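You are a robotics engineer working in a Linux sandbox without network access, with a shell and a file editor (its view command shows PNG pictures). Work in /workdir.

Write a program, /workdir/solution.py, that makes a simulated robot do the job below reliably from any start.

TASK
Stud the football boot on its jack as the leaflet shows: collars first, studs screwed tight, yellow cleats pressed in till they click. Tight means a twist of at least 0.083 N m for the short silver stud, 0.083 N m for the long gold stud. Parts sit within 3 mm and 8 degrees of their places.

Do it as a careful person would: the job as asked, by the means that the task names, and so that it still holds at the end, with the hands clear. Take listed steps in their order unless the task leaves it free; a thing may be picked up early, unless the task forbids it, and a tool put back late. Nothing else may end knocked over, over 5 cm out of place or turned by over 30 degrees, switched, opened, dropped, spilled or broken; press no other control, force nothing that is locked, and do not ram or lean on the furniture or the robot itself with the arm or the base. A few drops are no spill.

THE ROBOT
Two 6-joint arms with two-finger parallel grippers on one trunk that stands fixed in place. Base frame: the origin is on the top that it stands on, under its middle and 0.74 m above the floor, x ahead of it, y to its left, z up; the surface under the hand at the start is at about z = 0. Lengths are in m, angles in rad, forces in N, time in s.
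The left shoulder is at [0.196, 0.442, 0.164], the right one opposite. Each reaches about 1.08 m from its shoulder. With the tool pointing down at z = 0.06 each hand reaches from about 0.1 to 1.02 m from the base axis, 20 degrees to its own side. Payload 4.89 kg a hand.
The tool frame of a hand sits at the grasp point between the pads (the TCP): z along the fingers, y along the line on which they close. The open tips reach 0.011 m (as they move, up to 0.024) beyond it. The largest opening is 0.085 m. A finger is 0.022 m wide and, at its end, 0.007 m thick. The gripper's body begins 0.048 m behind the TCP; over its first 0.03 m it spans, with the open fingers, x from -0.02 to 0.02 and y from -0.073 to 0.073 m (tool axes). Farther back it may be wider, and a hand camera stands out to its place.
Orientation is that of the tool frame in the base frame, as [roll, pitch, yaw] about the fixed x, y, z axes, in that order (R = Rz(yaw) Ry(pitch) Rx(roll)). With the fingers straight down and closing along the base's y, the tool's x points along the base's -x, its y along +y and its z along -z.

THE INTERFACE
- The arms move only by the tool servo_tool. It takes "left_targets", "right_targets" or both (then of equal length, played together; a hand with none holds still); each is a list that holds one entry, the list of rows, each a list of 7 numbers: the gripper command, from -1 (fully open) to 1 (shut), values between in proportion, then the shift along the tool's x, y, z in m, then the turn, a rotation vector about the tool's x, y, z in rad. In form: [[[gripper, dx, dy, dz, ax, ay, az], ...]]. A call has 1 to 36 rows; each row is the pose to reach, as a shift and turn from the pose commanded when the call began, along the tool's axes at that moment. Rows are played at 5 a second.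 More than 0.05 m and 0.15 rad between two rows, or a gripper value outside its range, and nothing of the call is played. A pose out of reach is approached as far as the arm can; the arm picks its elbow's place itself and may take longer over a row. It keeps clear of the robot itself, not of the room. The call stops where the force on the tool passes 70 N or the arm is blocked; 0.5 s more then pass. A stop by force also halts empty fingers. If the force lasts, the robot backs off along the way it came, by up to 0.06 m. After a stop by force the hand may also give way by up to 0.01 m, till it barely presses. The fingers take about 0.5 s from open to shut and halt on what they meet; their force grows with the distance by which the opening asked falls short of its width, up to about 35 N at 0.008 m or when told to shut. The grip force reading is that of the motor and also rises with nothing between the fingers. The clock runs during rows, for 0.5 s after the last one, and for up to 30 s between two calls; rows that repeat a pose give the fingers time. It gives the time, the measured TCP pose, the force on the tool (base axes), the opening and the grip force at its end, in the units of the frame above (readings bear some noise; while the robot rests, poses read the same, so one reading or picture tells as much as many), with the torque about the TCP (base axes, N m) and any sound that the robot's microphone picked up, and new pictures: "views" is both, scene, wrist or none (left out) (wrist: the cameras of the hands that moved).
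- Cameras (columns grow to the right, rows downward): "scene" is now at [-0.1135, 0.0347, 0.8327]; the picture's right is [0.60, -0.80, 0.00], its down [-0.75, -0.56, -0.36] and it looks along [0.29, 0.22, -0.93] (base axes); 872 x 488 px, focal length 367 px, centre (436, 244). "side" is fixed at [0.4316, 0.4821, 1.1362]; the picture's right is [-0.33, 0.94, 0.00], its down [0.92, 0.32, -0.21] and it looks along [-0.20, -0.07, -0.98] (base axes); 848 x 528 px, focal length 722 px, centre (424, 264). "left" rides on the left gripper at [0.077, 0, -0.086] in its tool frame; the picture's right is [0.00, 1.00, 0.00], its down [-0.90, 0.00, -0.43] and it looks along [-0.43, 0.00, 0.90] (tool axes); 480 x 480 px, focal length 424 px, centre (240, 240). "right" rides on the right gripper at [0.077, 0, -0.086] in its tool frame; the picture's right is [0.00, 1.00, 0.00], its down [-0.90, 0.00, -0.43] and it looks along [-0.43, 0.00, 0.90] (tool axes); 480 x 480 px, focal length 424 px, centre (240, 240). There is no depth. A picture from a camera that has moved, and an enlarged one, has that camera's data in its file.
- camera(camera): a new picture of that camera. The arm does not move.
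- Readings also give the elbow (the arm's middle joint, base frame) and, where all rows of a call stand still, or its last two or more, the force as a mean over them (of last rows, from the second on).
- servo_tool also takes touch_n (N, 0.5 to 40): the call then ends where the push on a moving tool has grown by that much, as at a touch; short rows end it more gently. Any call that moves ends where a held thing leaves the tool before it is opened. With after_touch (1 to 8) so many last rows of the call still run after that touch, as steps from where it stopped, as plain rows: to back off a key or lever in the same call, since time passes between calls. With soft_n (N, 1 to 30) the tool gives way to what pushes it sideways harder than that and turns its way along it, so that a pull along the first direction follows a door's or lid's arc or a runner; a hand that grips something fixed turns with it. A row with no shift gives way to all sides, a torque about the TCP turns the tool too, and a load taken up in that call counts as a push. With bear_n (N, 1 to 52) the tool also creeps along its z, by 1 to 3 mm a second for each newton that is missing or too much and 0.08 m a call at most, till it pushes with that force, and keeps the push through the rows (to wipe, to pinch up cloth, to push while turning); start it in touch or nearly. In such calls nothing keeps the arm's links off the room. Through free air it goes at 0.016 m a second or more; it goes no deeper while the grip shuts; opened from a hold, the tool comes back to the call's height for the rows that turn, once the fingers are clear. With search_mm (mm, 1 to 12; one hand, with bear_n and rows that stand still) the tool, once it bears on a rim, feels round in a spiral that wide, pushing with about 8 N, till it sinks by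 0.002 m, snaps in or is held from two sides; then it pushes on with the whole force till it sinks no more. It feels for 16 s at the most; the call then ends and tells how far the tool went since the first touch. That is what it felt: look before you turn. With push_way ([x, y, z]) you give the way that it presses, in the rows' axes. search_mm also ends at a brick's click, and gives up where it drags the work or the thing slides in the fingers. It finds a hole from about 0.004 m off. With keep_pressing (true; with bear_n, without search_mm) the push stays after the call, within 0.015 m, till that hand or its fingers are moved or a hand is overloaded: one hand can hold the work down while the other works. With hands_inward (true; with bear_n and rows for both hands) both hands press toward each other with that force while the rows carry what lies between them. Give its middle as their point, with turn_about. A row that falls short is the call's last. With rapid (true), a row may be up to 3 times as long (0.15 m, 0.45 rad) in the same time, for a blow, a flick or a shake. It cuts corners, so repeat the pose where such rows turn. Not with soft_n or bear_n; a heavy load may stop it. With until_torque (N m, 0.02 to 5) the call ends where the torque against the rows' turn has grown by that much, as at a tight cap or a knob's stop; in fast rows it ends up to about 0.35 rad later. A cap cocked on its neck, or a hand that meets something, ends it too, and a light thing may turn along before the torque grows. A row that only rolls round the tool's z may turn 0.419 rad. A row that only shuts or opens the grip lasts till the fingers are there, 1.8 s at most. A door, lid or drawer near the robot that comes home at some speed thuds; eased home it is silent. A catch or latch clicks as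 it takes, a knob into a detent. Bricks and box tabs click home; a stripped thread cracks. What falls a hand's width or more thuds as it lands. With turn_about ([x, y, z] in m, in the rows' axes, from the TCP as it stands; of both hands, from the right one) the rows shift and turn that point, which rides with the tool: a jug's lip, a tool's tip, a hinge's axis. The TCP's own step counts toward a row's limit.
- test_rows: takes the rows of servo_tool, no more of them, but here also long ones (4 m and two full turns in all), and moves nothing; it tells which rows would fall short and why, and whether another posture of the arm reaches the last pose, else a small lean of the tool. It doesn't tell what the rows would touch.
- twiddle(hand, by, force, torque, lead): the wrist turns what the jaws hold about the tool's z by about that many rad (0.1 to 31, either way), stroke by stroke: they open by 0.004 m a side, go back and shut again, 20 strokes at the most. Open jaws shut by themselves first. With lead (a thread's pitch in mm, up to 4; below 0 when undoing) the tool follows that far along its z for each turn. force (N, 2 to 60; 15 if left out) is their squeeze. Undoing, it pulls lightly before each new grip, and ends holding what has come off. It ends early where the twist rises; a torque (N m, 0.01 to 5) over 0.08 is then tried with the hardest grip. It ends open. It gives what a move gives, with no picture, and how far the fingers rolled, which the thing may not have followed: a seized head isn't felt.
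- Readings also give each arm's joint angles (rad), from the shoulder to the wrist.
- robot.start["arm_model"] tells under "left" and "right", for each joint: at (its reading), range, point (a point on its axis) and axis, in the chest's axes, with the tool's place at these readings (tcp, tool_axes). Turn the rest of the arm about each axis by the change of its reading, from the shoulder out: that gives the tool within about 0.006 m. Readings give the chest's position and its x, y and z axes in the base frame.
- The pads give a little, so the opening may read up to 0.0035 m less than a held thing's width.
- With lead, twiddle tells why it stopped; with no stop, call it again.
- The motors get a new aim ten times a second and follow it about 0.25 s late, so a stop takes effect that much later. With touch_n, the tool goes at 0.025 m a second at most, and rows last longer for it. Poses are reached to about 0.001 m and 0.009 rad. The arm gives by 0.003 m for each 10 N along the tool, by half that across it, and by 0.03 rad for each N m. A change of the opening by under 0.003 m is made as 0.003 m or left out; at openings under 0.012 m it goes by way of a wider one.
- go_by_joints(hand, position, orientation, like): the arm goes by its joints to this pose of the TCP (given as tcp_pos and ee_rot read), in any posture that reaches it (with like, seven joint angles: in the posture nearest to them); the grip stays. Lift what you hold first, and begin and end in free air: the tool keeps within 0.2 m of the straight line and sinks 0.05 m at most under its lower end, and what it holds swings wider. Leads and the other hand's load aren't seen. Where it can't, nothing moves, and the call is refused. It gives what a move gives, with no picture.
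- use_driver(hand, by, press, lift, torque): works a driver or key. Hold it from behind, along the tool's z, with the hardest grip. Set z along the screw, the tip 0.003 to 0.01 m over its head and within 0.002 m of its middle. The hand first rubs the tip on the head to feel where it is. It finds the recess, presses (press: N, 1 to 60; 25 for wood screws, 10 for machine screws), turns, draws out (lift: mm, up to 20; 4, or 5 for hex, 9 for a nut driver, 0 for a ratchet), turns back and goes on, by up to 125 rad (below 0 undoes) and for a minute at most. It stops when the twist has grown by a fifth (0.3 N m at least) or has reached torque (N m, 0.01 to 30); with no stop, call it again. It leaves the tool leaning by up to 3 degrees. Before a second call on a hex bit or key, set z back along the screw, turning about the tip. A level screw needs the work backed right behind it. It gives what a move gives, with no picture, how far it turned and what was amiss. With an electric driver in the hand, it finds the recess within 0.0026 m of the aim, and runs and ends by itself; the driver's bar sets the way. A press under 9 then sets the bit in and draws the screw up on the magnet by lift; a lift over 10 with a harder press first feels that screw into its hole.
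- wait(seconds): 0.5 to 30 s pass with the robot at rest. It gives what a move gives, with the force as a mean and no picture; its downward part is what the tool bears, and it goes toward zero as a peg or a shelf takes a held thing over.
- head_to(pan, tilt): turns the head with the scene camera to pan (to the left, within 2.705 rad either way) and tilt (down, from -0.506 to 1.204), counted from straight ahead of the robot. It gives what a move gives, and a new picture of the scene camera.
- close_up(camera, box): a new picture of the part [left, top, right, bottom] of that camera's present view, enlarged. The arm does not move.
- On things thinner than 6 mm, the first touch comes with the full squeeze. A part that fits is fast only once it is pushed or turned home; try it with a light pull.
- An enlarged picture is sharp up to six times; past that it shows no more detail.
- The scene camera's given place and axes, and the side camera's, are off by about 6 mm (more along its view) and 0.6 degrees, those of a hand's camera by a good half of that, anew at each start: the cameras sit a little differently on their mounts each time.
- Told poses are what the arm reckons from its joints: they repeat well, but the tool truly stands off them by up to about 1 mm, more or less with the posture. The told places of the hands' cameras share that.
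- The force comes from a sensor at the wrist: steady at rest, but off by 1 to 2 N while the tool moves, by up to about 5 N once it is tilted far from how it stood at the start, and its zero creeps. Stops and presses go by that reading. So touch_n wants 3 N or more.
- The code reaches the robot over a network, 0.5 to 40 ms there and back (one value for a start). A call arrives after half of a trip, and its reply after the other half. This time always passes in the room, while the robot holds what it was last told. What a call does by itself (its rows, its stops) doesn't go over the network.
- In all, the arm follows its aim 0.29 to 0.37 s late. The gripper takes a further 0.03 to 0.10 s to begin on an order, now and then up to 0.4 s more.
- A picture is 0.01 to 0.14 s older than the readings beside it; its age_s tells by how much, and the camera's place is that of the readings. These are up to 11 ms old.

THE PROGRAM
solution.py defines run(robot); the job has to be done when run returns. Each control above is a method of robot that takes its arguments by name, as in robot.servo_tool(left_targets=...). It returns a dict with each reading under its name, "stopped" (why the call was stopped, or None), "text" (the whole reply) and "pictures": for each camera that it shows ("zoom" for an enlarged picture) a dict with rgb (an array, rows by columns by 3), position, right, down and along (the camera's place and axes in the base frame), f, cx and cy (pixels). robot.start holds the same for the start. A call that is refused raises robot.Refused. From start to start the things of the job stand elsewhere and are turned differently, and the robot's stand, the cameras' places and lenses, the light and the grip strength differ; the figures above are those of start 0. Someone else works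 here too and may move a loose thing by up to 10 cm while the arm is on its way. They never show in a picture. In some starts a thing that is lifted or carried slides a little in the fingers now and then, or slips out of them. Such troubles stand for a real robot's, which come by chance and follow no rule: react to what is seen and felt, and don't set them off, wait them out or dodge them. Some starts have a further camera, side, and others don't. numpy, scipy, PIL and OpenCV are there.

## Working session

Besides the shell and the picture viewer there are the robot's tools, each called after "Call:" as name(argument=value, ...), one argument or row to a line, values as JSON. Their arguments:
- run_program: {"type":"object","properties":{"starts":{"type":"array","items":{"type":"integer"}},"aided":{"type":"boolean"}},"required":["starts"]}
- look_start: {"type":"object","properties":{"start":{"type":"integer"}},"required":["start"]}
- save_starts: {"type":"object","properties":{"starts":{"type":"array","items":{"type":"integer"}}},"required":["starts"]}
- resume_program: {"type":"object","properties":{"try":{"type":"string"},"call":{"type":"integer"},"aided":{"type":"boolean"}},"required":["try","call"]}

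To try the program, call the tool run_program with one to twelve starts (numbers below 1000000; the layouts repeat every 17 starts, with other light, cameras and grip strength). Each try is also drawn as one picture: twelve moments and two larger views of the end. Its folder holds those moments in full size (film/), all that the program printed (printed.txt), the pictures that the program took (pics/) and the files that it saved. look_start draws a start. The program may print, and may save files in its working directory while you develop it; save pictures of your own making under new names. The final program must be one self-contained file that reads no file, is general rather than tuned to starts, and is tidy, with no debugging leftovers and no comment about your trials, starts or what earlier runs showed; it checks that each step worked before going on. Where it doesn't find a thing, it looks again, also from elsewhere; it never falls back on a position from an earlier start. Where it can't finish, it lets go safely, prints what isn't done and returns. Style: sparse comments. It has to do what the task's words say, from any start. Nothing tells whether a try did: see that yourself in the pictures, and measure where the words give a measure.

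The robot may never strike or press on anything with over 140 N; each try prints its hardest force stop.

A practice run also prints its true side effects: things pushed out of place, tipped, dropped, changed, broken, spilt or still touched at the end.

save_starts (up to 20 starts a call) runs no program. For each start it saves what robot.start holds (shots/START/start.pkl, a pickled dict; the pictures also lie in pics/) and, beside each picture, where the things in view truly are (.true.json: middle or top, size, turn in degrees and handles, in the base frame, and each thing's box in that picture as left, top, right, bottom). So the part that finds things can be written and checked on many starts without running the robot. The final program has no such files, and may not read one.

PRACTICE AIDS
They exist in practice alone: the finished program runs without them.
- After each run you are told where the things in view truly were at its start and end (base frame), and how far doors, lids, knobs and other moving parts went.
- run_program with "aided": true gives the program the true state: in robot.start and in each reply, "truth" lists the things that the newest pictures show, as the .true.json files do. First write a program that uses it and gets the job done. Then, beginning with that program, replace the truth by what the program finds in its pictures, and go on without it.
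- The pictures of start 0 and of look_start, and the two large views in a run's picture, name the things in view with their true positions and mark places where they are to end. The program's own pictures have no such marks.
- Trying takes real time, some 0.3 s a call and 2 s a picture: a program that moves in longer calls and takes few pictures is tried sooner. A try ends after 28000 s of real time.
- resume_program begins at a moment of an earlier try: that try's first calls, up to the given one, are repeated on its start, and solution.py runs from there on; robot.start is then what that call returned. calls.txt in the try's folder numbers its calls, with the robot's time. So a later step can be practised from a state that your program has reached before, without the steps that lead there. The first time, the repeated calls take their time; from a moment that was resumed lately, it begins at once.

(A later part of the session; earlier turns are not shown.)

```bash
cd /workdir && cat lib/k_carry.py lib/l_fit.py
```

```text
# ---------------------------------------------------------------- carrying

class Carrier(Worker):
    def goals(self, seats, part):
        return [Goal(T, T[2, 3], seat) for seat in seats if part.kind in seat.kinds and self.bench.vacant(seat, part)
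                for T in seat.poses()]

    def best_goal(self, hand, grasp, width, goals, blocks):
        tools = np.array([goal.T @ grasp for goal in goals])
        tools[:, 2, 3] += release_pose(goals[0], grasp, width + PLAY)[1]
        costs = way_costs(hand.name, tools, width + PLAY, blocks) + self.effort(hand, tools, 0.5)
        costs += [goal.cost for goal in goals]
        return costs.min(), goals[costs.argmin()]

    def plan(self, part, goals, limit=np.inf, tilts=TILTS, jaws=None, margin=MARGIN, **pads):
        """The easiest way to take a part such that it can be put at one of the goals; None if there is none."""
        floor, options, plans = self.bench.floor(part), [], []
        blocks = {hand: self.blocks(hand, part) for hand in self.hands}
        for T, jaw in itertools.product(part.twins(), part.kind.jaws if jaws is None else jaws) if goals else ():
            found = holds(Part(part.kind, T), floor, jaw, goals[0], tilts, **pads)
            width, tools = np.ptp(part.kind.shape.corners @ jaw), np.array([T @ grasp for _, grasp in found])
            for hand in self.hands if found else ():
                costs = way_costs(hand.name, tools, width + PLAY, blocks[hand], margin)
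                if costs.min() < np.inf:
                    costs += view_costs(tools, part.middle(), blocks[hand]) + self.effort(hand, tools)
                    options += [Plan(cost + own, hand, T, grasp, width) for cost, (own, grasp) in zip(costs, found)]
        for plan in sorted(options, key=lambda plan: plan.cost)[:80]:
            if plan.cost >= limit or plans and (len(plans) > 3 or plan.cost > plans[0].cost):
                break
            cost = plan.cost + self.best_goal(plan.hand, plan.grasp, plan.width, goals, blocks[plan.hand])[0]
            plans += [plan._replace(cost=cost)] * int(cost < limit)
        return min(plans, key=lambda plan: plan.cost, default=None)

    def places(self, part, R, onward):
        """Free places to lay a part in this attitude, from which it is easily taken on to one of the onward goals."""
        kind = part.kind
        laid = [(kind.laid(turn(yaw * DEG * Z) @ R, point), point[2])
                for point in self.bench.free_points(part) for yaw in range(0, 360, 30)]
        poses, costs = np.array([T for T, _ in laid]), np.full(len(laid), np.inf)
        for hand in self.hands if laid and onward else ():
            blocks, level = self.blocks(hand, part), abs(kind.jaws @ R[2])
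            for jaw in kind.jaws[level < level.min() + 0.01][::5 if kind is COLLAR and R[2, 2] > 0.99 else 1]:
                width = np.ptp(kind.shape.corners @ jaw)
                found = holds(Part(kind, poses[0]), laid[0][1], jaw, onward[0], TILTS)
                for own, grasp in sorted(found, key=lambda hold: hold[0])[:3]:
                    own += self.best_goal(hand, grasp, width, onward, blocks)[0]
                    if own < np.inf:
                        costs = np.minimum(costs, own + way_costs(hand.name, poses @ grasp, width + PLAY, blocks))
        return [Goal(*laid[i], None, costs[i] - costs.min()) for i in costs.argsort()[:40] if costs[i] < np.inf]

    def forget(self, part):
        """Has a part looked for anew."""
        self.bench.parts.remove(part)
        self.lost.append(part.middle())

    def recheck(self, hand, part, view=None):
        """Measures a part anew in a close picture, unless it is hidden there."""
        def offset(T):
            return norm((seen.T - T)[:2, 3])

        view, kind, seat = view or hand.zoom(part.middle(), 0.03), part.kind, part.seat
        view.screens += self.bench.screens(part)
        if not len(part.outline(view)):
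            return
        spins = (0,) if kind is COLLAR else range(-30, 30, 10) if seat and kind in STUDS else (0, -8, 8)
        poses = [pose(part.T[:3, 3], turn(spin * DEG * Z) @ part.T[:3, :3]) for spin in spins]
        seen = sight(kind, poses, view, 0.005, seat)
        on_end = abs(part.T[2, 2]) > 0.8 and not seat
        if on_end and (kind is COLLAR or offset(part.T) > 1.5 * MM or not seen.shows(view)):
            poses += [kind.laid(R, self.bench.below(part.middle())) for R in kind.rests if abs(R[2, 2]) > 0.99]
            seen = sight(kind, poses, view, 0.005)
        shown = seen.shows(view)
        if not seat:
            self.bench.settle(seen, view)
        elif seat.below:
            points = view.on_level(view.project(seen.T[:3, 3]), seat.T[2, 3] + np.arange(7)[:, None] * MM)
            seen.T[:3, 3] = min(points, key=lambda point: norm(point[:2] - seat.T[:2, 3]))
        note('recheck', part.kind.name[:7], np.round(np.multiply(getattr(seen, 'stat', 0), 100)), (seen.T - part.T)[:3, 3] / MM, gap(seen.T, part.T)[1] / DEG)
        if not shown or seat and (min(offset(seat.T), offset(part.T)) > 2.5 * MM or seen.T[2, 2] < 0.985):
            self.forget(part)
            raise Trouble(f'a {kind.name} is not where it should be')
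        part.T = seen.T

    def take(self, part, goals, **ways):
        """Shuts a hand on a part; gives that hand, or None if no grasp suits the goals."""
        plan = self.plan(part, goals, **ways)
        for _ in range(4):
            if plan is None:
                return None
            hand, before = plan.hand, back(plan.T @ plan.grasp, STANDOFF)
            self.trying = (hand.name, plan.T @ plan.grasp)
            self.travel(hand, before, plan.width + PLAY)
            self.recheck(hand, part)
            plan = self.plan(part, goals, **ways)
            if plan and plan.hand is hand:
                distance, angle = gap(before, back(plan.T @ plan.grasp, STANDOFF))
                if distance + 0.05 * angle < 0.03:
                    break
        else:
            raise Trouble('no steady grasp')
        part.T, tool = plan.T, plan.T @ plan.grasp
        self.trying = (hand.name, tool)
        self.travel(hand, back(tool, STANDOFF), plan.width + PLAY)
        if hand.feel(tool):
            if gap(hand.at(), tool)[0] > 3 * MM:
                raise Trouble('the fingers met something')
            hand.go(shifted(hand.aim, MM * Z))
        hand.clasp(plan.width)
        note('pick', hand.name, 'cost', plan.cost, 'tilt', np.arcsin(tool[2, 0]) / DEG, 'w', plan.width / MM, hand.width() / MM, hand.read('ft_force'))
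        if hand.empty() or goals[0].seat and abs(hand.width() - plan.width) > 4.5 * MM:
            self.forget(part)
            raise Trouble(f'the fingers missed a {part.kind.name}')
        hand.part, hand.source = part, Goal(part.T, self.bench.floor(part), part.seat)
        hand.hold = inverse(hand.at()) @ part.T
        hand.hold[1, 3] = inverse(plan.grasp)[1, 3]
        part.seat = self.trying = None
        return hand

    def check_hold(self, hand, view):
        """Measures how the part sits in the fingers, but for its distance from the camera."""
        part, tool = hand.part, hand.at()
        held, shape, fits = tool @ hand.hold, part.kind.shape, []
        middle = apply(held, part.kind.middle)
        near, ray = view.around(middle, 0.028, 0.2 * MM), unit(middle - view.eye)
        across = unit(np.cross(tool[:3, 1], ray))
        axes = np.c_[across, np.cross(ray, across), ray]
        for spin, slide in itertools.product((0, -15, 15, 30) if part.kind in STUDS else (0,), (0, -2, 2, -4, 4)):
            T = shifted(held, slide * MM * across) @ pose(R=turn(spin * DEG * Z))
            T = refine([(shape, near)], T, [MM, 0.5 * MM, 0, 0.03, 0.08, 0.03], axes, (8, 5, 3, 2))
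            fits.append((match(shape, T, near) - np.dot(gap(T @ pose(R=turn(-spin * DEG * Z)), held), (10, 0.1)), T))
        part.T = max(fits, key=lambda fit: fit[0])[1]
        hold = inverse(tool) @ part.T
        note('hold', match(shape, part.T, near), (hold - hand.hold)[:3, 3] / MM, turn_of(hold[:3, :3] @ hand.hold[:3, :3].T) / DEG, hand.width() / MM)
        hand.hold = hold

    def find_seat(self, hand, seat, view):
        """How far a seat is from where it was taken to be, across the line of sight."""
        view.screens.append(hand.part.block())
        place = seat.below or seat
        quality, T = locate(seat.mark, [place.T], view, 0.003, [2 * MM, 2 * MM, 0, 0, 0, 0])
        shift, ray = T[:3, 3] - place.T[:3, 3], unit(T[:3, 3] - view.eye)
        note('seat', quality, (shift - shift @ ray * ray) / MM)
        if seat.below:
            self.recheck(hand, self.bench.on(seat.below), view)
        return (shift - shift @ ray * ray) * (quality > 0.6)

    def aim(self, hand, goals):
        """Brings the held part near the best goal; gives that, the tool's pose for it and how far this is raised."""
        part, opening = hand.part, hand.width() + PLAY
        for _ in range(3):
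            cost, goal = self.best_goal(hand, inverse(hand.hold), hand.width(), goals, self.blocks(hand))
            if cost == np.inf:
                break
            first, lift = release_pose(goal, inverse(hand.hold), opening)
            self.trying = (hand.name, first)
            self.travel(hand, back(shifted(first, RISE * Z), STANDOFF))
            if goal.seat is None:
                return goal, first, lift
            view = hand.zoom([goal.T[:3, 3], apply(hand.aim @ hand.hold, part.kind.middle)], 0.025)
            self.check_hold(hand, view)
            shift = self.find_seat(hand, goal.seat, view)
            spins = [shifted(goal.T, shift) @ pose(R=turn(spin * DEG * Z)) for spin in range(-40, 41, 2)
                     if spin == 0 or part.kind is not CLEAT]
            goal = goal._replace(T=min(spins, key=lambda T: gap(T, part.T)[1]), floor=goal.floor + shift[2])
            tool, lift = release_pose(goal, inverse(hand.hold), opening)
            if gap(tool, first)[1] < 0.1:
                return goal, tool, lift
        raise Trouble('no room to put the part')

    def lower(self, hand, tool, depth):
        """Lowers a part this deep into its seat; where it bears on the rim, tries again a little aside."""
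        for T in probes(tool):
            above = shifted(T, (depth + 2.5 * MM) * Z)
            hand.go(above, 0.02)
            idle = hand.bear(above)
            push = hand.bear(shifted(T, max(depth - 3.5 * MM, -0.5 * MM) * Z)) - idle
            note('probe', (T - tool)[:3, 3] / MM, push, (hand.at() - hand.aim)[:3, 3] / MM)
            if push < 4:
                return T
            hand.go(above)
        raise Trouble('a part does not go into its seat')

    def release(self, hand, goal):
        part = hand.part
        part.T, part.seat, hand.part = goal.T, goal.seat, None
        hand.grip(hand.width() + PLAY)
        hand.go(back(hand.aim, STANDOFF), 0.015)
        return part

    def put(self, hand, goals):
        """Puts the held part at one of the goals, and looks that it is there."""
        goal, tool, lift = self.aim(hand, goals)
        if goal.seat:
            hand.bear(shifted(self.lower(hand, tool, hand.part.kind.depth - lift), -0.5 * MM * Z))
        else:
            hand.go(shifted(tool, RISE * Z), 0.015)
            hand.feel(tool)
        note('put', 'lift', lift / MM, (hand.at() - tool)[:3, 3] / MM, hand.read('ft_force'), 'tilt', np.arcsin(tool[2, 0]) / DEG, goal.T[:3, 3] / MM)
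        part = self.release(hand, goal)
        if goal.seat:
            self.recheck(hand, part)
        else:
            self.forget(part)
        self.trying = None
        return part


# --------------------------------------------------------------- fastening

TIGHT = 0.083
FLAT, ACROSS, CORNERS = 60 * DEG, 13 * MM, 15 * MM
THREAD_TURN = 37


class Spanner:
    """A hand that holds a stud by its flats and turns it stroke by stroke."""

    def __init__(self, hand, goal, blocks):
        self.hand, self.seat, self.width = hand, goal.seat, hand.width()
        self.tool = pose(goal.T[:3, 3] + (tip_of(ACROSS) + 2.3 * MM) * Z, upright(hand.aim))
        rolls = np.arange(-360, 361, 5) * DEG
        stuck = rolls[arm_room(hand.name, rolled(self.tool, rolls), gripper_balls(0.02), blocks)[0] < MM]
        self.low, self.high = stuck[stuck < 0].max() + 10 * DEG, stuck[stuck > 0].min() - 10 * DEG
        if self.high - self.low < FLAT + 0.7:
            raise Trouble('no room to turn a stud')
        self.angle, self.flats, self.planes = 0.0, 0.0, []
        self.mark_plane()

    def stroke(self, angle, **options):
        """Rolls forward and counts how far the stud followed; tells whether a torque stopped it."""
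        stopped = self.hand.roll(angle, **options)
        T = self.hand.at()
        self.angle += (turn_of(self.tool[:3, :3].T @ T[:3, :3])[2] - self.angle + 0.3) % (2 * np.pi) - 0.3
        lag = FLAT / 2 - np.arccos(np.clip(self.hand.width() - self.width + ACROSS, ACROSS, CORNERS) / CORNERS)
        self.seat.turned += self.angle - lag - self.flats
        self.flats = self.angle - lag
        self.mark_plane()
        return stopped

    def mark_plane(self):
        """The stud's axis lies in the plane between the shut pads."""
        T = self.hand.at()
        self.planes.append([*T[:2, 1], T[:2, 1] @ (T - self.tool)[:2, 3]])

    def back_round(self):
        """Opens, and goes back to the first flats in reach, centred on the stud."""
        planes = np.vstack([self.planes[-4:], 0.2 * X, 0.2 * Y])
        axis = shifted(self.tool, [*np.linalg.lstsq(planes[:, :2], planes[:, 2], rcond=None)[0], 0])
        self.flats = self.low + (self.flats - self.low) % FLAT
        self.hand.grip(CORNERS + 4.5 * MM)
        self.hand.roll(self.flats - self.angle)
        self.hand.go(rolled(axis, [self.flats])[0])
        self.angle = self.flats

    def run_down(self):
        """One long stroke; tells whether the twist rose."""
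        self.back_round()
        self.hand.clasp(ACROSS)
        self.mark_plane()
        return self.stroke(self.high - self.angle, until_torque=0.06)

    def tighten(self):
        """Turns slowly till the pads ride up the corners; gives the most twist that the stud stood at rest."""
        self.back_round()
        zero, most = self.hand.twist(), 0.0
        self.hand.clasp(ACROSS)
        for _ in range(min(9, int((self.high - self.angle) / 0.1))):
            self.stroke(0.1)
            most = max(most, self.hand.twist() - zero)
            note('  tight', int(most * 1000), self.hand.width() / MM, self.seat.turned)
            if most > 1.6 * TIGHT or self.angle - self.flats > 0.1:
                break
        return most


class Fitter(Carrier):
    def start_stud(self, hand, goals):
        """Sets the held stud in an insert and turns it till the thread has taken; gives its goal."""
        rolls, grasp = np.arange(-0.3, 2.3, 0.25), inverse(hand.hold)
        tools = [T for goal in goals for T in rolled(shifted(goal.T, 3 * MM * Z) @ grasp, rolls)]
        free = arm_room(hand.name, tools, gripper_balls(0.02), self.blocks(hand, *self.bench.parts))[0]
        free = free.reshape(len(goals), -1).min(1)
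        goal, tool, _ = self.aim(hand, [goal._replace(cost=5 * (clear < MM)) for goal, clear in zip(goals, free)])
        tip = -hand.part.kind.depth * Z
        for T in probes(pose(apply(goal.T, tip) - upright(tool) @ apply(hand.hold, tip), upright(tool))):
            hand.go(shifted(T, RISE * Z), 0.02)
            idle = hand.bear(hand.aim)
            for _ in range(2):
                hand.push(idle + 3.5, T[2, 3])
                note('  set', (hand.at() - T)[:3, 3] / MM, hand.read('mean force')[2] - idle)
                hand.roll(0.6)
                hand.bear(hand.aim)
            if hand.tug(idle):
                goal.seat.turned = 1.2
                return goal
        raise Trouble('a stud does not take the thread')

    def screw(self, hand, goal):
        """Screws a stud whose thread has taken down tight."""
        part, hand.part = hand.part, None
        part.T, part.seat = goal.T, goal.seat
        spanner, twists = Spanner(hand, goal, self.blocks(hand, *self.bench.parts)), []
        for _ in range(40):
            if twists or spanner.run_down():
                twist = spanner.tighten()
                twists += [twist] * int(twist > 0.6 * TIGHT)
            best = sum(sorted(twists)[-3:]) / 3
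            if len(twists) > 5 or best > 1.35 * TIGHT or goal.seat.turned > 1.5 * THREAD_TURN:
                break
        note('screwed', np.array(twists) * 1000, goal.seat.turned, spanner.low / DEG, spanner.high / DEG)
        hand.grip(CORNERS + 4.5 * MM)
        hand.go(back(hand.aim, STANDOFF), 0.015)
        if best < TIGHT or goal.seat.turned < 0.85 * THREAD_TURN:
            raise Trouble('a stud does not go down tight')
        goal.seat.fast = True

    def press(self, hand, cleat):
        """Pushes a cleat that stands in its slot home with the shut fingertips."""
        top = pose(apply(cleat.T, (cleat.kind.shape.corners[:, 2].max() + tip_of(0)) * Z), upright(hand.aim))
        hand.grip(0)
        hand.go(shifted(top, 5 * MM * Z), 0.02)
        hand.push(hand.bear(hand.aim) + 50, top[2, 3] - 0.025)
        cleat.seat.fast = hand.clicked()
        note('pressed', cleat.seat.fast, (hand.at() - top)[:3, 3] / MM, hand.read('mean force'))
        hand.go(back(top, STANDOFF), 0.015)
        if not cleat.seat.fast:
            raise Trouble('a cleat does not click')

    def fit(self, seats):
        """Fastens a stud or a cleat in one of these seats: one that stands there, or else one from the holder."""
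        kind = seats[0].kinds[0]
        begun = [part for part in self.bench.parts if part.seat in seats]
        ways = dict(tilts=[0], jaws=kind.jaws[1::2])
        plans = [(self.plan(part, self.goals(seats, part), **ways), part)
                 for part in begun or self.bench.parts if part.kind is kind and part.seat and not part.seat.fast]
        part = min(plans, key=lambda plan: plan[0].cost if plan[0] else np.inf)[1]
        note('=== fit', kind.name, bool(begun))
        goals = self.goals(seats, part)
        hand = self.take(part, goals, **ways)
        if not hand:
            self.forget(part)
            raise Trouble(f'a {kind.name} is out of reach')
        if not (begun and hand.tug()):
            hand.lift()
            if kind is CLEAT:
                self.press(hand, self.put(hand, goals))
            else:
                self.screw(hand, self.start_stud(hand, goals))
        elif kind is CLEAT:
            self.release(hand, hand.source).seat.fast = True
        else:
            self.screw(hand, hand.source._replace(T=hand.source.seat.T))
        self.trying = None
```

```bash
cd /workdir && cat lib/m_job.py lib/e_fixtures.py
```

```text
# ----------------------------------------------------------------- the job

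AWKWARD, PATIENCE = 8, 40


class Job(Fitter):
    def look_round(self, point):
        """Looks for a part where it was last, and then round there."""
        spot, known = self.bench.below(point) + 6 * MM * Z, len(self.bench.parts)
        self.inspect(spot)
        if len(self.bench.parts) == known:
            self.hunt([self.wide(self.overlook(spot, 0.36))], 5)

    def search(self):
        """Looks over the bench again from other places, and then into what these didn't show."""
        bench, (x, y) = self.bench, self.chance.uniform(-0.05, 0.03, 2)
        ys = [T[1, 3] for T in (bench.holder, bench.tray)]
        views = self.sweep(np.linspace(max(ys) + 0.07, min(ys) - 0.1, 4) + y, (0.22 + x, 0.39 + x), 0)
        self.hunt(views, 16)
        hidden = bench.below(ground(*BENCH, 0.02, 0.02).reshape(-1, 3).astype(float)) + 6 * MM * Z
        hidden = hidden[(np.min([block.distance(hidden) for block in bench.screens()], 0) > 4 * MM)
                        & (norm(hidden - bench.boot[:3, 3], axis=1) < 0.4)]
        for _ in range(8):
            for view in views:
                hidden = hidden[~view.sees(hidden, 10, bench.screens())]
            if not (len(hidden) and bench.missing()):
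                break
            with suppress(Trouble):
                views = [self.wide(self.overlook(self.chance.choice(hidden), 0.3))]
                self.hunt(views, 3)
        self.vain_searches += bool(bench.missing())
        note('searched', len(bench.missing()))

    def move_on(self, parts, seats):
        """Takes the handiest of some loose parts to a seat, or else lays one such that this can be done next."""
        limit = AWKWARD + 1.5 * max(self.relays - 1, 0)
        plans = [(self.plan(part, self.goals(seats, part), limit), part) for part in parts if not part.stages()]
        plans = [(plan.cost, part) for plan, part in plans if plan]
        part = min(plans, key=lambda plan: plan[0])[1] if plans else parts[0]
        goals = self.goals(seats, part)
        note('---', part.kind.name, part.middle() / MM, 'direct' if plans else 'relay', len(part.stages()))
        for R in part.stages():
            goals = self.places(part, R, goals)
        hand = self.take(part, goals, limit=limit + 1)
        if not hand:
            goals = self.places(part, part.T[:3, :3], goals) or self.anywhere(part, part.T[:3, :3])
            for ways in any_ways(part):
                hand = hand or self.take(part, goals, **ways)
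        if not hand:
            self.stuck.append(part.middle())
            for block in self.bench.others:
                block.trim(apply(part.T, part.kind.shape.corners))
            self.forget(part)
            raise Trouble(f'a {part.kind.name} is out of reach')
        hand.lift()
        self.relays = 0 if self.put(hand, goals).seat else self.relays + 1

    def anywhere(self, part, R, cost=0):
        return [Goal(part.kind.laid(turn(yaw * DEG * Z) @ R, point), point[2], None, cost)
                for point in self.bench.free_points(part) for yaw in range(0, 360, 45)]

    def set_down(self, hand):
        """Puts the held part back where it came from, or else on a free place."""
        source = [hand.source] * (hand.source.seat not in self.bench.seats)
        self.put(hand, source + self.anywhere(hand.part, hand.source.T[:3, :3], 3))

    def step(self):
        """Does the next thing; tells whether there was any."""
        bench = self.bench
        if bench is None:
            self.hunt(self.survey(), 40)
            return True
        loose = [part for part in bench.parts
                 if part.seat is None and sum(norm(point - part.middle()) < 0.01 for point in self.stuck) < 3]
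        at_hand = {part.kind for part in bench.parts if part.seat and not part.seat.fast} - {COLLAR}
        unfinished = [seat for seat in bench.seats
                      if seat.kinds[0] in at_hand and not seat.fast and (not seat.below or bench.on(seat.below))]
        if holding := [hand for hand in self.hands if hand.part]:
            self.set_down(holding[0])
        elif self.lost:
            self.look_round(self.lost.pop())
        elif lying := [part for part in loose if part.kind is not COLLAR]:
            self.move_on(lying, bench.stands)
        elif loose:
            self.move_on(loose, bench.seats)
        elif bench.missing() and self.vain_searches < 5:
            self.search()
        elif unfinished:
            self.fit([seat for seat in unfinished if seat.kinds == unfinished[0].kinds])
        else:
            return False
        return True

    def recover(self):
        """After a trouble: notes what was tried and what was lost, and frees the empty hands."""
        self.troubles += 1
        self.shunned += [self.trying] * (self.trying is not None)
        self.trying = None
        for hand in self.hands:
            if hand.part and hand.empty():
                hand.part.T = hand.at() @ hand.hold
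                self.forget(hand.part)
                hand.part = None
            with suppress(Trouble):
                if not (hand.part or hand.empty()) and hand.opening < hand.width() - 2 * MM:
                    hand.grip(hand.width() + PLAY)
                retreat = back(hand.aim, STANDOFF)
                here, behind = arm_room(hand.name, [hand.aim, retreat], hand.balls(), self.blocks(hand))[0]
                if here < 0.015 and behind > max(here, 0) and not hand.part:
                    hand.go(retreat, 0.015)

    def clear_away(self):
        """Lets go of what is held, and takes the hands out of the way."""
        for _, hand in itertools.product(range(3), sorted(self.hands, key=lambda hand: hand.part is None)):
            try:
                if hand.part:
                    self.set_down(hand)
                self.park(hand)
            except FAULTS:
                self.recover()

    def undone(self):
        if self.bench is None:
            return ['everything: the holder, the tray or the boot was not found']
        left = [seat.kinds[0] for seat in self.bench.seats
                if not (self.bench.on(seat) if seat.kinds == (COLLAR,) else seat.fast)]
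        return [f'{left.count(kind)} of {kind.count} {kind.name}s' for kind in KINDS if kind in left]

    def work(self):
        for _ in range(200):
            save(self)  # DEV
            try:
                if self.troubles >= PATIENCE or not self.step():
                    break
            except FAULTS as fault:
                print('Held up:', fault)
                note('TROUBLE', str(fault)[:90]); isinstance(fault, Trouble) or traceback.print_exc()
                self.recover()
        self.clear_away()
        undone = self.undone()
        print('Not done: ' + ', '.join(undone) if undone else 'The boot is studded.')


def run(robot):
    Job(robot).work()


# ---------------------------------------------------------------- fixtures
# Sizes in mm, in each fixture's own frame, which lies on the bench.

HOLDER_TOP, TRAY_TOP, PEG_TOP, SOLE, INSERT_TOP = 16, 8, 16, 118, 122.1
HOLES = [(x, y, HOLDER_TOP) for x in (-60, 0) for y in (-50, 0, 50)]
HOLDER_SLOTS = [(60, y, HOLDER_TOP) for y in (-25, 25)]
PEGS = [(x, y, PEG_TOP) for x in (-30, 30) for y in (-50, 0, 50)]
FRONT = [(-20.2, -86, SOLE), (22.8, -86, SOLE), (-26.2, -36.2, SOLE), (26.2, -36.2, SOLE)]
HEEL = [(-17.1, 74.2, SOLE), (17.1, 74.2, SOLE)]
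SOLE_SLOTS = [(3.2, -116.3, SOLE), (0.9, -61.2, SOLE)]
# Sections of the boot from toe to heel: y, the sole's two edges, the lowest point.
LAST = np.array([(-136, 0, 9, 100), (-130, -9, 18, 88), (-120, -18, 25, 80), (-100, -29.5, 34.5, 70),
                 (-80, -37.5, 39.5, 64), (-60, -42, 42, 56), (-40, -42.5, 40.5, 49), (-20, -38, 34.5, 43),
                 (0, -33, 25.5, 37), (20, -30.5, 25, 37), (60, -30, 27.5, 38), (80, -27, 26, 38),
                 (100, -20.5, 20.5, 40), (110, -13, 13, 42), (115.5, -3, 3, 44)])
BENCH = ((-0.05, 0.75), (-0.65, 0.75))
LEAFLET_HEIGHT, LEAFLET_DEPTH = 0.265, 0.193

HOLDER_RIM = Outline([oblong(180, 160, HOLDER_TOP)], 3, signed=False)
HOLDER_MARKS = Outline([ring(2.8, 0, 10) + p for p in HOLES] + [oblong(13, 5, 0) + p for p in HOLDER_SLOTS], 2)
TRAY_RIM = Outline([oblong(120, 160, TRAY_TOP)], 3, signed=False)
TRAY_MARKS = Outline([ring(3.5, 1, 10)[::-1] + (x, y, TRAY_TOP) for x in (-53, 53) for y in (-73, 73)], 2)
BOOT_RIM = Outline([[(b, y, SOLE) for y, _, b, _ in LAST] + [(a, y, SOLE) for y, a, _, _ in LAST[::-1]]],
                   3, signed=False)
BOOT_MARKS = Outline([ring(2.4, INSERT_TOP - SOLE, 10) + p for p in FRONT + HEEL]
                     + [oblong(13, 5, 0) + p for p in SOLE_SLOTS], 2)
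FIXTURES = ((HOLDER_RIM, HOLDER_MARKS), (TRAY_RIM, TRAY_MARKS), (BOOT_RIM, BOOT_MARKS))


def holder_blocks(T):
    return [Block(box((-90, 90), (-80, 80), (0, HOLDER_TOP)), T)]


def tray_blocks(T):
    pegs = [Block(drum(radius, 0, top), T @ pose((x * MM, y * MM, 0)))
            for x, y, _ in PEGS for radius, top in ((7, PEG_TOP), (3.5, 21))]
    return [Block(box((-60, 60), (-80, 80), (0, TRAY_TOP)), T), *pegs]


def boot_blocks(T):
    def section(y, a, b, low):
        waist, inset = 0.4 * SOLE + 0.6 * low, 0.2 * (b - a)
        return [(a, y, SOLE), (b, y, SOLE), (a - 1, y, waist), (b + 1, y, waist),
                (a + inset, y, low), (b - inset, y, low)]

    upper = [Block(np.vstack([section(*s) for s in LAST[i:j]]) * MM, T) for i, j in ((0, 4), (3, 8), (7, 10), (9, 15))]
    bolts = [Block(drum(9, 0, 19), T @ pose((x * MM, y * MM, 0))) for x in (-35, 35) for y in (-30, 97)]
    return [*upper, *bolts, Block(box((-51, 51), (-45, 108), (0, 11)), T),
            Block(drum(25, 0, 45), T @ pose((0, 55 * MM, 0)))]
```

```bash
cd /workdir && cat dg.py; cat lib/f_hand.py; cat lib/x_t2.py lib/x_t1.py lib/x_drop.py
```

```text
from off import *
d=pics('036_start70'); P=np.array([.214,-.195,.006]); b=state('036_start70',399).bench
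print([(t['centre'],t['tilt'],t['yaw']) for e in d['log'] if e['call']==402 for t in e['truth'] if 'cleat' in t['name']])
for c in (358,399,402,410,411,783,924,995):
    v=pic(d,c); v.screens+=b.screens(); out=[]
    for tilt in (0,.1,.25):
        T=locate(CLEAT.shape,[CLEAT.laid(R,b.below(P)) for R in CLEAT.rests],v,.011,[2*MM,2*MM,0,tilt,tilt,.1])[1]
        p=Part(CLEAT,T); out.append('%s %s %s z%s'%(p.shows(v),np.round(getattr(p,'stat',[0,0])[:2],2),(p.middle()/MM).round(0),T[2,:3].round(2)))
    print(c,*out,sep=' | ')


# ------------------------------------------------------------------- hands

OPEN, RISE = 0.085, 0.012
MOUNT = pose((0.077, 0, -0.086), turn(-0.4445 * Y) @ turn(90 * DEG * Z))
PARK = {'left': pose((0.36, 0.7, 0.52), down(0.5)), 'right': pose((0.36, -0.7, 0.52), down(-0.5))}
PARKED = {name: idle_blocks(name, T) for name, T in PARK.items()}


def pad_strips(inner, root, length):
    """The edges of the grey strips on the finger pads, as the hand's camera sees them."""
    outer = inner + 5.08
    strip = np.array([(11, outer, root + 0.8 * length), (11, outer, root),
                      (11, inner, root), (11, inner, root + length)])
    return [strip, strip[::-1] * [1, -1, 1]]


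def find_mount(pictures):
    """The camera's pose on the hand, from pictures of the two open fingers and of the shut ones."""
    left, right, closed = (View(v.rgb, MOUNT, v.f, v.centre) for v in pictures)
    backs = [[(7.5, y + 1.4, 17), (7.5, y - 1.4, 17)] for y in (-9.1, 9.1)]
    wide, shut, ends = (Outline(lines, 0.25, closed=False) for lines in (
        pad_strips(44.3, -26.3, 34), pad_strips(0.77, -13.3, 14) + 2 * backs, backs))
    sights, middle = [(wide, left), (wide, right)], shut.points.mean(0)
    small, fits = closed.around(middle, 0.026, 0.2 * MM), []
    found = search(shut, [pose(unit(middle - small.eye) * k * MM) for k in range(-16, 17, 2)], small, 65)[:3]
    for (_, T, shift), roll in itertools.product(found, (-0.015, 0, 0.015)):
        T = shifted(T, small.T[:3, :2] @ shift * small.depth(apply(T, middle)) / small.f) @ pose(R=turn(roll * Z))
        T = refine([(shut, closed)], T, [3 * MM] * 3 + [0] * 3, reaches=(6, 4))
        T = refine([*sights, (shut, closed)], T, [3 * MM] * 3 + [0.01] * 3, reaches=(20, 12, 8, 5))
        T = refine(sights, T, [MM, MM, 0] + [0.005] * 3, reaches=(4, 3, 2))
        T = refine([(ends, closed)], T, [0, 0, 3 * MM, 0, 0, 0], reaches=(12, 6, 3))
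        fits.append((min(match(shape, T, view) for shape, view in (*sights, (ends, closed))), inverse(T) @ MOUNT))
    return max(fits, key=lambda fit: fit[0])


class Hand:
    def __init__(self, robot, name):
        self.robot, self.name, self.reading = robot, name, robot.start
        self.aim, self.opening, self.mount = self.at(), OPEN, MOUNT
        self.part = self.hold = self.source = None

    def read(self, key):
        return np.array(self.reading[f'{self.name}_{key}'], float)

    def width(self):
        return float(self.read('gripper_width').clip(0, OPEN))

    def at(self):
        return pose(self.read('tcp_pos'), Rotation.from_euler('xyz', self.read('ee_rot')).as_matrix())

    def play(self, poses, openings=None, **options):
        """Plays poses as rows; tells whether the touch or torque asked for ended them."""
        steps = list(zip(poses, openings or [self.opening] * len(poses)))
        while steps:
            count = next((i for i, (T, _) in enumerate(steps[:36]) if gap(self.aim, T)[1] > 2.9), 36)
            rows = [[1 - 2 * opening / OPEN, *D[:3, 3], *turn_of(D[:3, :3])]
                    for T, opening in steps[:count] for D in [inverse(self.aim) @ T]]
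            try:
                self.reading = self.robot.servo_tool(**{f'{self.name}_targets': [np.array(rows).tolist()]}, **options)
            except self.robot.Refused as refusal:
                raise Trouble(str(refusal)) from refusal
            (self.aim, self.opening), steps = steps[:count][-1], steps[count:]
            stopped = self.reading['stopped']
            if 'out of reach' in self.reading['text'] or 'leant on' in self.reading['text']:
                stopped = 'the arm fell short or met something'
            if stopped:
                self.aim = self.at()
                if 'asked' not in stopped:
                    raise Trouble(stopped)
            if self.part and self.empty():
                raise Trouble('a part slipped out')
            if stopped:
                return True
        return False

    def miss(self):
        """How far the tool is from its aim, where 1 is as far as it may be at rest in free air."""
        return max(np.divide(gap(self.aim, self.at()), (1.6 * MM, 0.015)))

    def move(self, poses):
        self.play([*poses, poses[-1]])
        if self.miss() > 1:
            self.play([self.aim] * 2)
        if (miss := self.miss()) > 1.2 and norm(self.read('ft_force')) < 12:
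            self.aim = self.at()
            note('resync', miss)
        if miss > 3:
            raise Trouble('the arm was held up')

    def go(self, T, step=0.04):
        self.move(line(self.aim, T, step))

    def feel(self, T):
        """Goes slowly to a pose; tells whether something stopped it."""
        start, way = self.aim, (T - self.aim)[:3, 3]
        touched = self.play([*line(start, T, 4 * MM), T], touch_n=7)
        if touched:
            self.aim = between(start, T, (self.aim - start)[:3, 3] @ way / (way @ way))
        return touched

    def bear(self, T):
        """Aims at a pose that may lie beyond a stop, and gives the upward force on the hand."""
        self.play([*line(self.aim, T, 4 * MM), T, T])
        return self.read('mean force')[2]

    def push(self, force, level):
        """Goes down in small steps till the upward force is this much or the aim is at this level."""
        while self.aim[2, 3] > level and self.read('mean force')[2] < force and not self.clicked():
            self.bear(shifted(self.aim, -1.7 * MM * Z))

    def clicked(self):
        return any(sound in str(self.reading.get('heard')) for sound in ('snap', 'click'))

    def tug(self, idle=np.inf):
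        """Whether what the fingers hold resists a light pull; idle is the force read in free air."""
        rest = shifted(self.aim, (self.at() - self.aim)[2, 3] * Z)
        pulled = self.bear(shifted(rest, 3.5 * MM * Z))
        return min(self.bear(rest), idle) - pulled > 3

    def twist(self):
        """The torque about the vertical at rest, as a mean of some readings."""
        readings = []
        for _ in range(3):
            self.play([self.aim])
            readings.append(self.read('ft_torque')[2])
        return np.mean(readings)

    def grip(self, opening):
        self.play([self.aim] * 3, [opening] * 3)

    def roll(self, angle, **options):
        """Rolls the tool about its own axis; tells whether a torque stopped it."""
        angles = np.linspace(0, angle, int(abs(angle) / 0.4) + 2)
        stopped = self.play(rolled(self.aim, [*angles[1:], angle]), **options)
        if stopped:
            self.play([self.aim] * 4)
            self.aim = self.at()
        return stopped

    def lift(self):
        self.go(shifted(self.aim, RISE * Z), 6 * MM)

    def clasp(self, width):
        self.play([self.aim] * 5, [width + 3 * MM] * 2 + [0] * 3)

    def empty(self):
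        return self.width() < 3 * MM

    def look(self, box=None):
        """A picture of the hand's camera, or an enlarged part of it."""
        if box is None:
            reply = self.robot.camera(camera=self.name)
        else:
            reply = self.robot.close_up(camera=self.name, box=[float(b) for b in box])
        picture, T = next(iter(reply['pictures'].values())), self.at()
        return View(np.ascontiguousarray(picture['rgb']), T @ self.mount, picture['f'],
                    (picture['cx'] - 0.5, picture['cy'] - 0.5), finger_blocks(T, self.width()))

    def zoom(self, points, border):
        """An enlarged picture that shows these points with a border round them."""
        view, points = View(None, self.at() @ self.mount, 423.83, (240, 240)), np.atleast_2d(points)
        uv = view.project(points)
        half = np.clip(np.ptp(uv, axis=0).max() / 2 + border * view.f / view.depth(points).min(), 40, 240)
        middle = np.clip((uv.min(0) + uv.max(0)) / 2, half, 480 - half)
        return self.look(np.rint([*(middle - half), *(middle + half)]))

    def calibrate(self):
        self.grip(0)
        closed = self.look((160, 265, 320, 425))
        self.grip(OPEN)
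        quality, mount = find_mount([self.look((0, 275, 170, 445)), self.look((310, 275, 480, 445)), closed])
        if quality > 0.6:
            self.mount = mount

    def balls(self):
        """The gripper and what it holds, as balls in the tool frame."""
        balls = gripper_balls(self.width())
        if self.part is None:
            return balls
        corners = apply(self.hold, self.part.kind.shape.corners[::5])
        return np.vstack([balls, np.c_[corners, np.full(len(corners), 2 * MM)]])

import traceback
def run(robot):
    job = restore(robot, RUN, CALL); job.stuck = []; job.troubles = 0
    for h in job.hands: h.reading = robot.start
    try:
        for _ in range(STEPS):
            save(job)
            try:
                if not job.step(): break
            except Trouble as t:
                note('TROUBLE', str(t)[:90]); job.recover()
    except Exception:
        traceback.print_exc()
    dump()
RUN, CALL, STEPS = '034_start53', 691, 2

import traceback
def run(robot):
    job = Job(robot)
    try:
        job.work()
    except Exception:
        traceback.print_exc()
    print('troubles', job.troubles, 'calls', CALLS[0]); dump()

_move = Hand.move
DICE = [None]
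def move(self, poses):
    if DICE[0] is None: DICE[0] = np.random.default_rng(int(abs(self.robot.start['right_tcp_pos'][0]) * 1e4) + int(self.robot.start['pictures']['scene']['rgb'][100, 100].sum()))
    if self.part and len(poses) >= 5 and DICE[0].random() < 0.2:
        k = DICE[0].integers(2, len(poses)); self.play(poses[:k])
        note('DROP', self.part.kind.name, self.at()[:3, 3] / MM)
        part, self.part = self.part, None
        self.play([poses[k]] * 4, [self.width() + 0.008] * 2 + [0] * 2); self.part = part
        raise Trouble('dropped on purpose')
    return _move(self, poses)
Hand.move = move
PATIENCE = 70
```

```bash
cd /workdir && awk '$1>=340 && $1<=375' runs/036_start70/notes.txt | cut -c1-170 | head -40; echo; awk '$1>=270 && $1<=300' runs/036_start71/notes.txt | cut -c1-170 | head -30; echo; awk '$1>=405 && $1<=430' runs/036_start67/notes.txt | cut -c1-170 | head -30
```

```text
340 probe [0.,0.,0.] -0.29 [-0.8,-0.3,0.]
341 put lift 5.81 [-0.6,-0.3,-0.9] [0.2,0.5,-0.3] tilt -29.19 [345.2,10.1,15.9]
344 recheck short s [68.,22.,0.,6.] [-0.5,-1.,0.] 1.57
344 STATE  t 684.70 MB 267
344 --- yellow cleat [385.2,-129.6,4.3] relay 0
347 recheck yellow  [87.,26.,14.,82.] [-0.2,0.1,0.] 0.09
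350 pick left cost 3.11 tilt 0.00 w 20.00 20.10 [0.5,0.3,0.]
352 DROP yellow cleat [223.1,-144.2,78.5]
353 TROUBLE dropped on purpose
353 STATE  t 706.80 MB 267
358 found yellow  [214.2,-194.4,4.3] lean 90.00 False
364 STATE  t 728.50 MB 267
364 --- short silver stud [244.1,-119.4,6.5] relay 0
367 recheck short s [66.,30.,2.,11.] [0.1,-0.2,-0.] 0.26
370 pick left cost 2.72 tilt 0.00 w 15.00 14.70 [0.1,0.,0.4]
375 put lift 0.00 [-0.6,-0.4,0.1] [0.6,-0.4,0.8] tilt -0.11 [144.9,-140.,6.5]

271 recheck yellow  [88.,36.,10.,86.] [0.,0.1,0.] 0.04
274 pick right cost 6.19 tilt 25.00 w 20.00 19.70 [0.1,1.2,0.8]
276 DROP yellow cleat [425.8,-196.8,71.8]
277 TROUBLE dropped on purpose
277 STATE  t 516.80 MB 272
281 found yellow  [435.8,-194.6,4.3] lean 90.00 False
283 found short s [392.6,-262.8,22.5] lean 90.00 False
283 STATE  t 525.70 MB 272
283 --- short silver stud [392.6,-262.8,22.5] direct 0
286 recheck short s [70.,27.,-0.,7.] [-0.4,-0.,0.] 0.10
289 pick right cost 4.76 tilt 55.00 w 15.00 14.90 [-1.9,0.6,1.8]
292 hold 0.77 [-0.2,0.1,-0.2] [-17.7,-0.4,-23.3] 14.90
292 seat 0.92 [0.8,-0.1,0.2]
295 probe [0.,0.,0.] 0.08 [-0.8,-0.2,0.3]
296 put lift 7.13 [-0.8,-0.5,-0.7] [1.6,0.7,-0.7] tilt -35.01 [285.4,-290.4,16.2]
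299 recheck short s [69.,21.,-1.,8.] [-0.6,0.2,-0.] 30.06
299 STATE  t 554.60 MB 272
299 --- long gold stud [346.8,-381.5,6.5] relay 0

405 pick left cost 4.75 tilt -6.27 w 19.60 18.00 [-0.8,0.7,1.1]
407 DROP red collar [356.,526.2,200.2]
408 TROUBLE dropped on purpose
408 STATE  t 838.30 MB 261
411 found red col [352.9,533.3,11.5] lean 1.12 False
417 STATE  t 854.00 MB 261
417 --- red collar [352.9,533.3,11.5] direct 0
420 recheck red col [88.,26.,78.,43.] [0.4,0.1,-0.] 1.34
423 pick left cost 4.51 tilt 0.52 w 19.60 17.30 [-0.5,0.7,0.9]
426 hold 0.85 [-0.2,-0.1,-0.1] [1.1,0.2,0.2] 17.30
426 seat 0.97 [0.3,0.1,-0.]
429 probe [0.,0.,0.] 0.86 [-0.3,-0.2,-0.2]
430 put lift 0.00 [-0.2,-0.3,-0.] [-0.3,0.3,3.3] tilt -0.20 [385.5,173.9,118.]
```

```bash
cd /workdir && python3 dg.py 2>&1 | cut -c1-260; grep -n "red col\|TROUBLE" runs/036_start67/notes.txt | awk -F: '{print $2}' | awk '$1>430' | grep -n "found\|TROUBLE\|recheck" | cut -c1-130 | sed -n 1,45p
```

```text
[([0.404, 0.035, 0.019], 0, -90.0), ([0.214, -0.195, 0.008], 81, -70.0)]
358 | True [0.77 0.25] [ 214. -195.    4.] z[-0.  1.  0.] | True [0.83 0.27] [ 214. -195.    5.] z[0.35 0.93 0.13] | True [0.83 0.28] [ 214. -195.    5.] z[0.39 0.91 0.14]
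399 | False [0.65 0.11] [ 212. -195.    4.] z[0. 1. 0.] | True [0.82 0.24] [ 212. -196.    5.] z[0.36 0.91 0.22] | True [0.82 0.25] [ 212. -196.    5.] z[0.36 0.91 0.22]
402 | False [0.62 0.18] [ 215. -195.    4.] z[-0.  1.  0.] | True [0.71 0.21] [ 214. -195.    5.] z[-0.15  0.98  0.16] | False [0.69 0.2 ] [ 215. -195.    5.] z[0.   0.99 0.13]
410 | False [0.63 0.17] [ 215. -195.    4.] z[-0.  1.  0.] | True [0.74 0.2 ] [ 214. -194.    5.] z[-0.09  0.99  0.09] | True [0.75 0.21] [ 214. -194.    5.] z[-0.16  0.98  0.09]
411 | False [0.65 0.18] [ 215. -195.    4.] z[-0.  1.  0.] | True [0.71 0.19] [ 215. -195.    5.] z[0.02 0.99 0.1 ] | True [0.71 0.19] [ 215. -195.    5.] z[0.02 0.99 0.11]
783 | False [0.66 0.19] [ 215. -195.    4.] z[-0.  1.  0.] | True [0.72 0.21] [ 214. -195.    5.] z[-0.2   0.97  0.12] | True [0.7 0.2] [ 215. -195.    5.] z[0.02 0.99 0.11]
924 | False [0.67 0.19] [ 215. -195.    4.] z[-0.  1.  0.] | True [0.71 0.2 ] [ 215. -195.    5.] z[0.01 0.99 0.11] | True [0.71 0.2 ] [ 215. -195.    5.] z[0.01 0.99 0.12]
995 | False [0.68 0.19] [ 214. -195.    4.] z[-0.  1.  0.] | True [0.72 0.19] [ 214. -195.    5.] z[0.02 0.99 0.12] | True [0.72 0.2 ] [ 214. -195.    5.] z[0.03 0.99 0.13]
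1:433 recheck red col [92.,28.,60.,48.] [-0.2,0.1,0.] 2.48
3:436 recheck red col [88.,24.,69.,40.] [-3.2,-0.1,-0.] 12.96
4:438 recheck red col [87.,25.,72.,40.] [-0.7,-0.3,-0.] 3.68
5:441 TROUBLE the fingers missed a red collar
6:444 found red col [531.,382.7,3.5] lean 0.64 False
8:444 TROUBLE a red collar is out of reach
9:445 found red col [531.7,382.8,8.3] lean 15.82 False
11:448 recheck red col [87.,25.,73.,41.] [-3.2,-1.1,-0.] 11.37
12:451 TROUBLE the fingers missed a red collar
13:454 found red col [531.9,379.9,8.3] lean 15.48 False
15:457 recheck red col [87.,25.,73.,41.] [-2.8,0.2,-0.] 11.00
16:460 TROUBLE the fingers missed a red collar
17:463 found red col [531.4,383.9,8.4] lean 1.74 False
19:466 recheck red col [87.,25.,73.,41.] [-1.7,-0.5,-0.] 3.27
20:469 TROUBLE the fingers missed a red collar
21:472 found red col [532.3,382.4,8.3] lean 13.18 False
23:477 recheck red col [88.,26.,71.,41.] [-3.1,-0.9,-0.] 9.32
24:481 recheck red col [88.,24.,72.,40.] [-0.2,1.2,-0.] 1.42
25:484 TROUBLE the fingers missed a red collar
26:487 found red col [532.3,382.4,8.3] lean 15.04 False
28:490 recheck red col [88.,25.,73.,41.] [-3.3,0.1,-0.] 10.34
29:493 TROUBLE the fingers missed a red collar
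30:496 found red col [532.5,382.7,8.3] lean 16.70 False
32:499 recheck red col [89.,25.,65.,36.] [-4.4,0.2,-0.] 16.63
33:501 recheck red col [88.,26.,74.,41.] [1.,-1.2,-0.] 5.71
34:504 TROUBLE the fingers missed a red collar
35:507 found red col [531.9,380.1,3.5] lean 0.58 False
37:507 TROUBLE a red collar is out of reach
38:508 found red col [531.9,380.1,3.5] lean 0.52 False
40:508 TROUBLE a red collar is out of reach
41:509 found red col [531.9,380.,3.5] lean 0.58 False
42:602 recheck red col [92.,25.,76.,50.] [-0.,0.1,0.] 2.79
43:783 recheck red col [91.,28.,64.,42.] [-0.3,-0.1,0.] 3.52
44:964 recheck red col [92.,28.,63.,41.] [0.1,0.1,0.] 1.60
45:1184 TROUBLE dropped on purpose
46:1227 recheck red col [88.,24.,76.,51.] [0.,0.,0.] 2.04
47:1414 recheck red col [91.,27.,76.,45.] [0.1,0.1,-0.] 2.16
```

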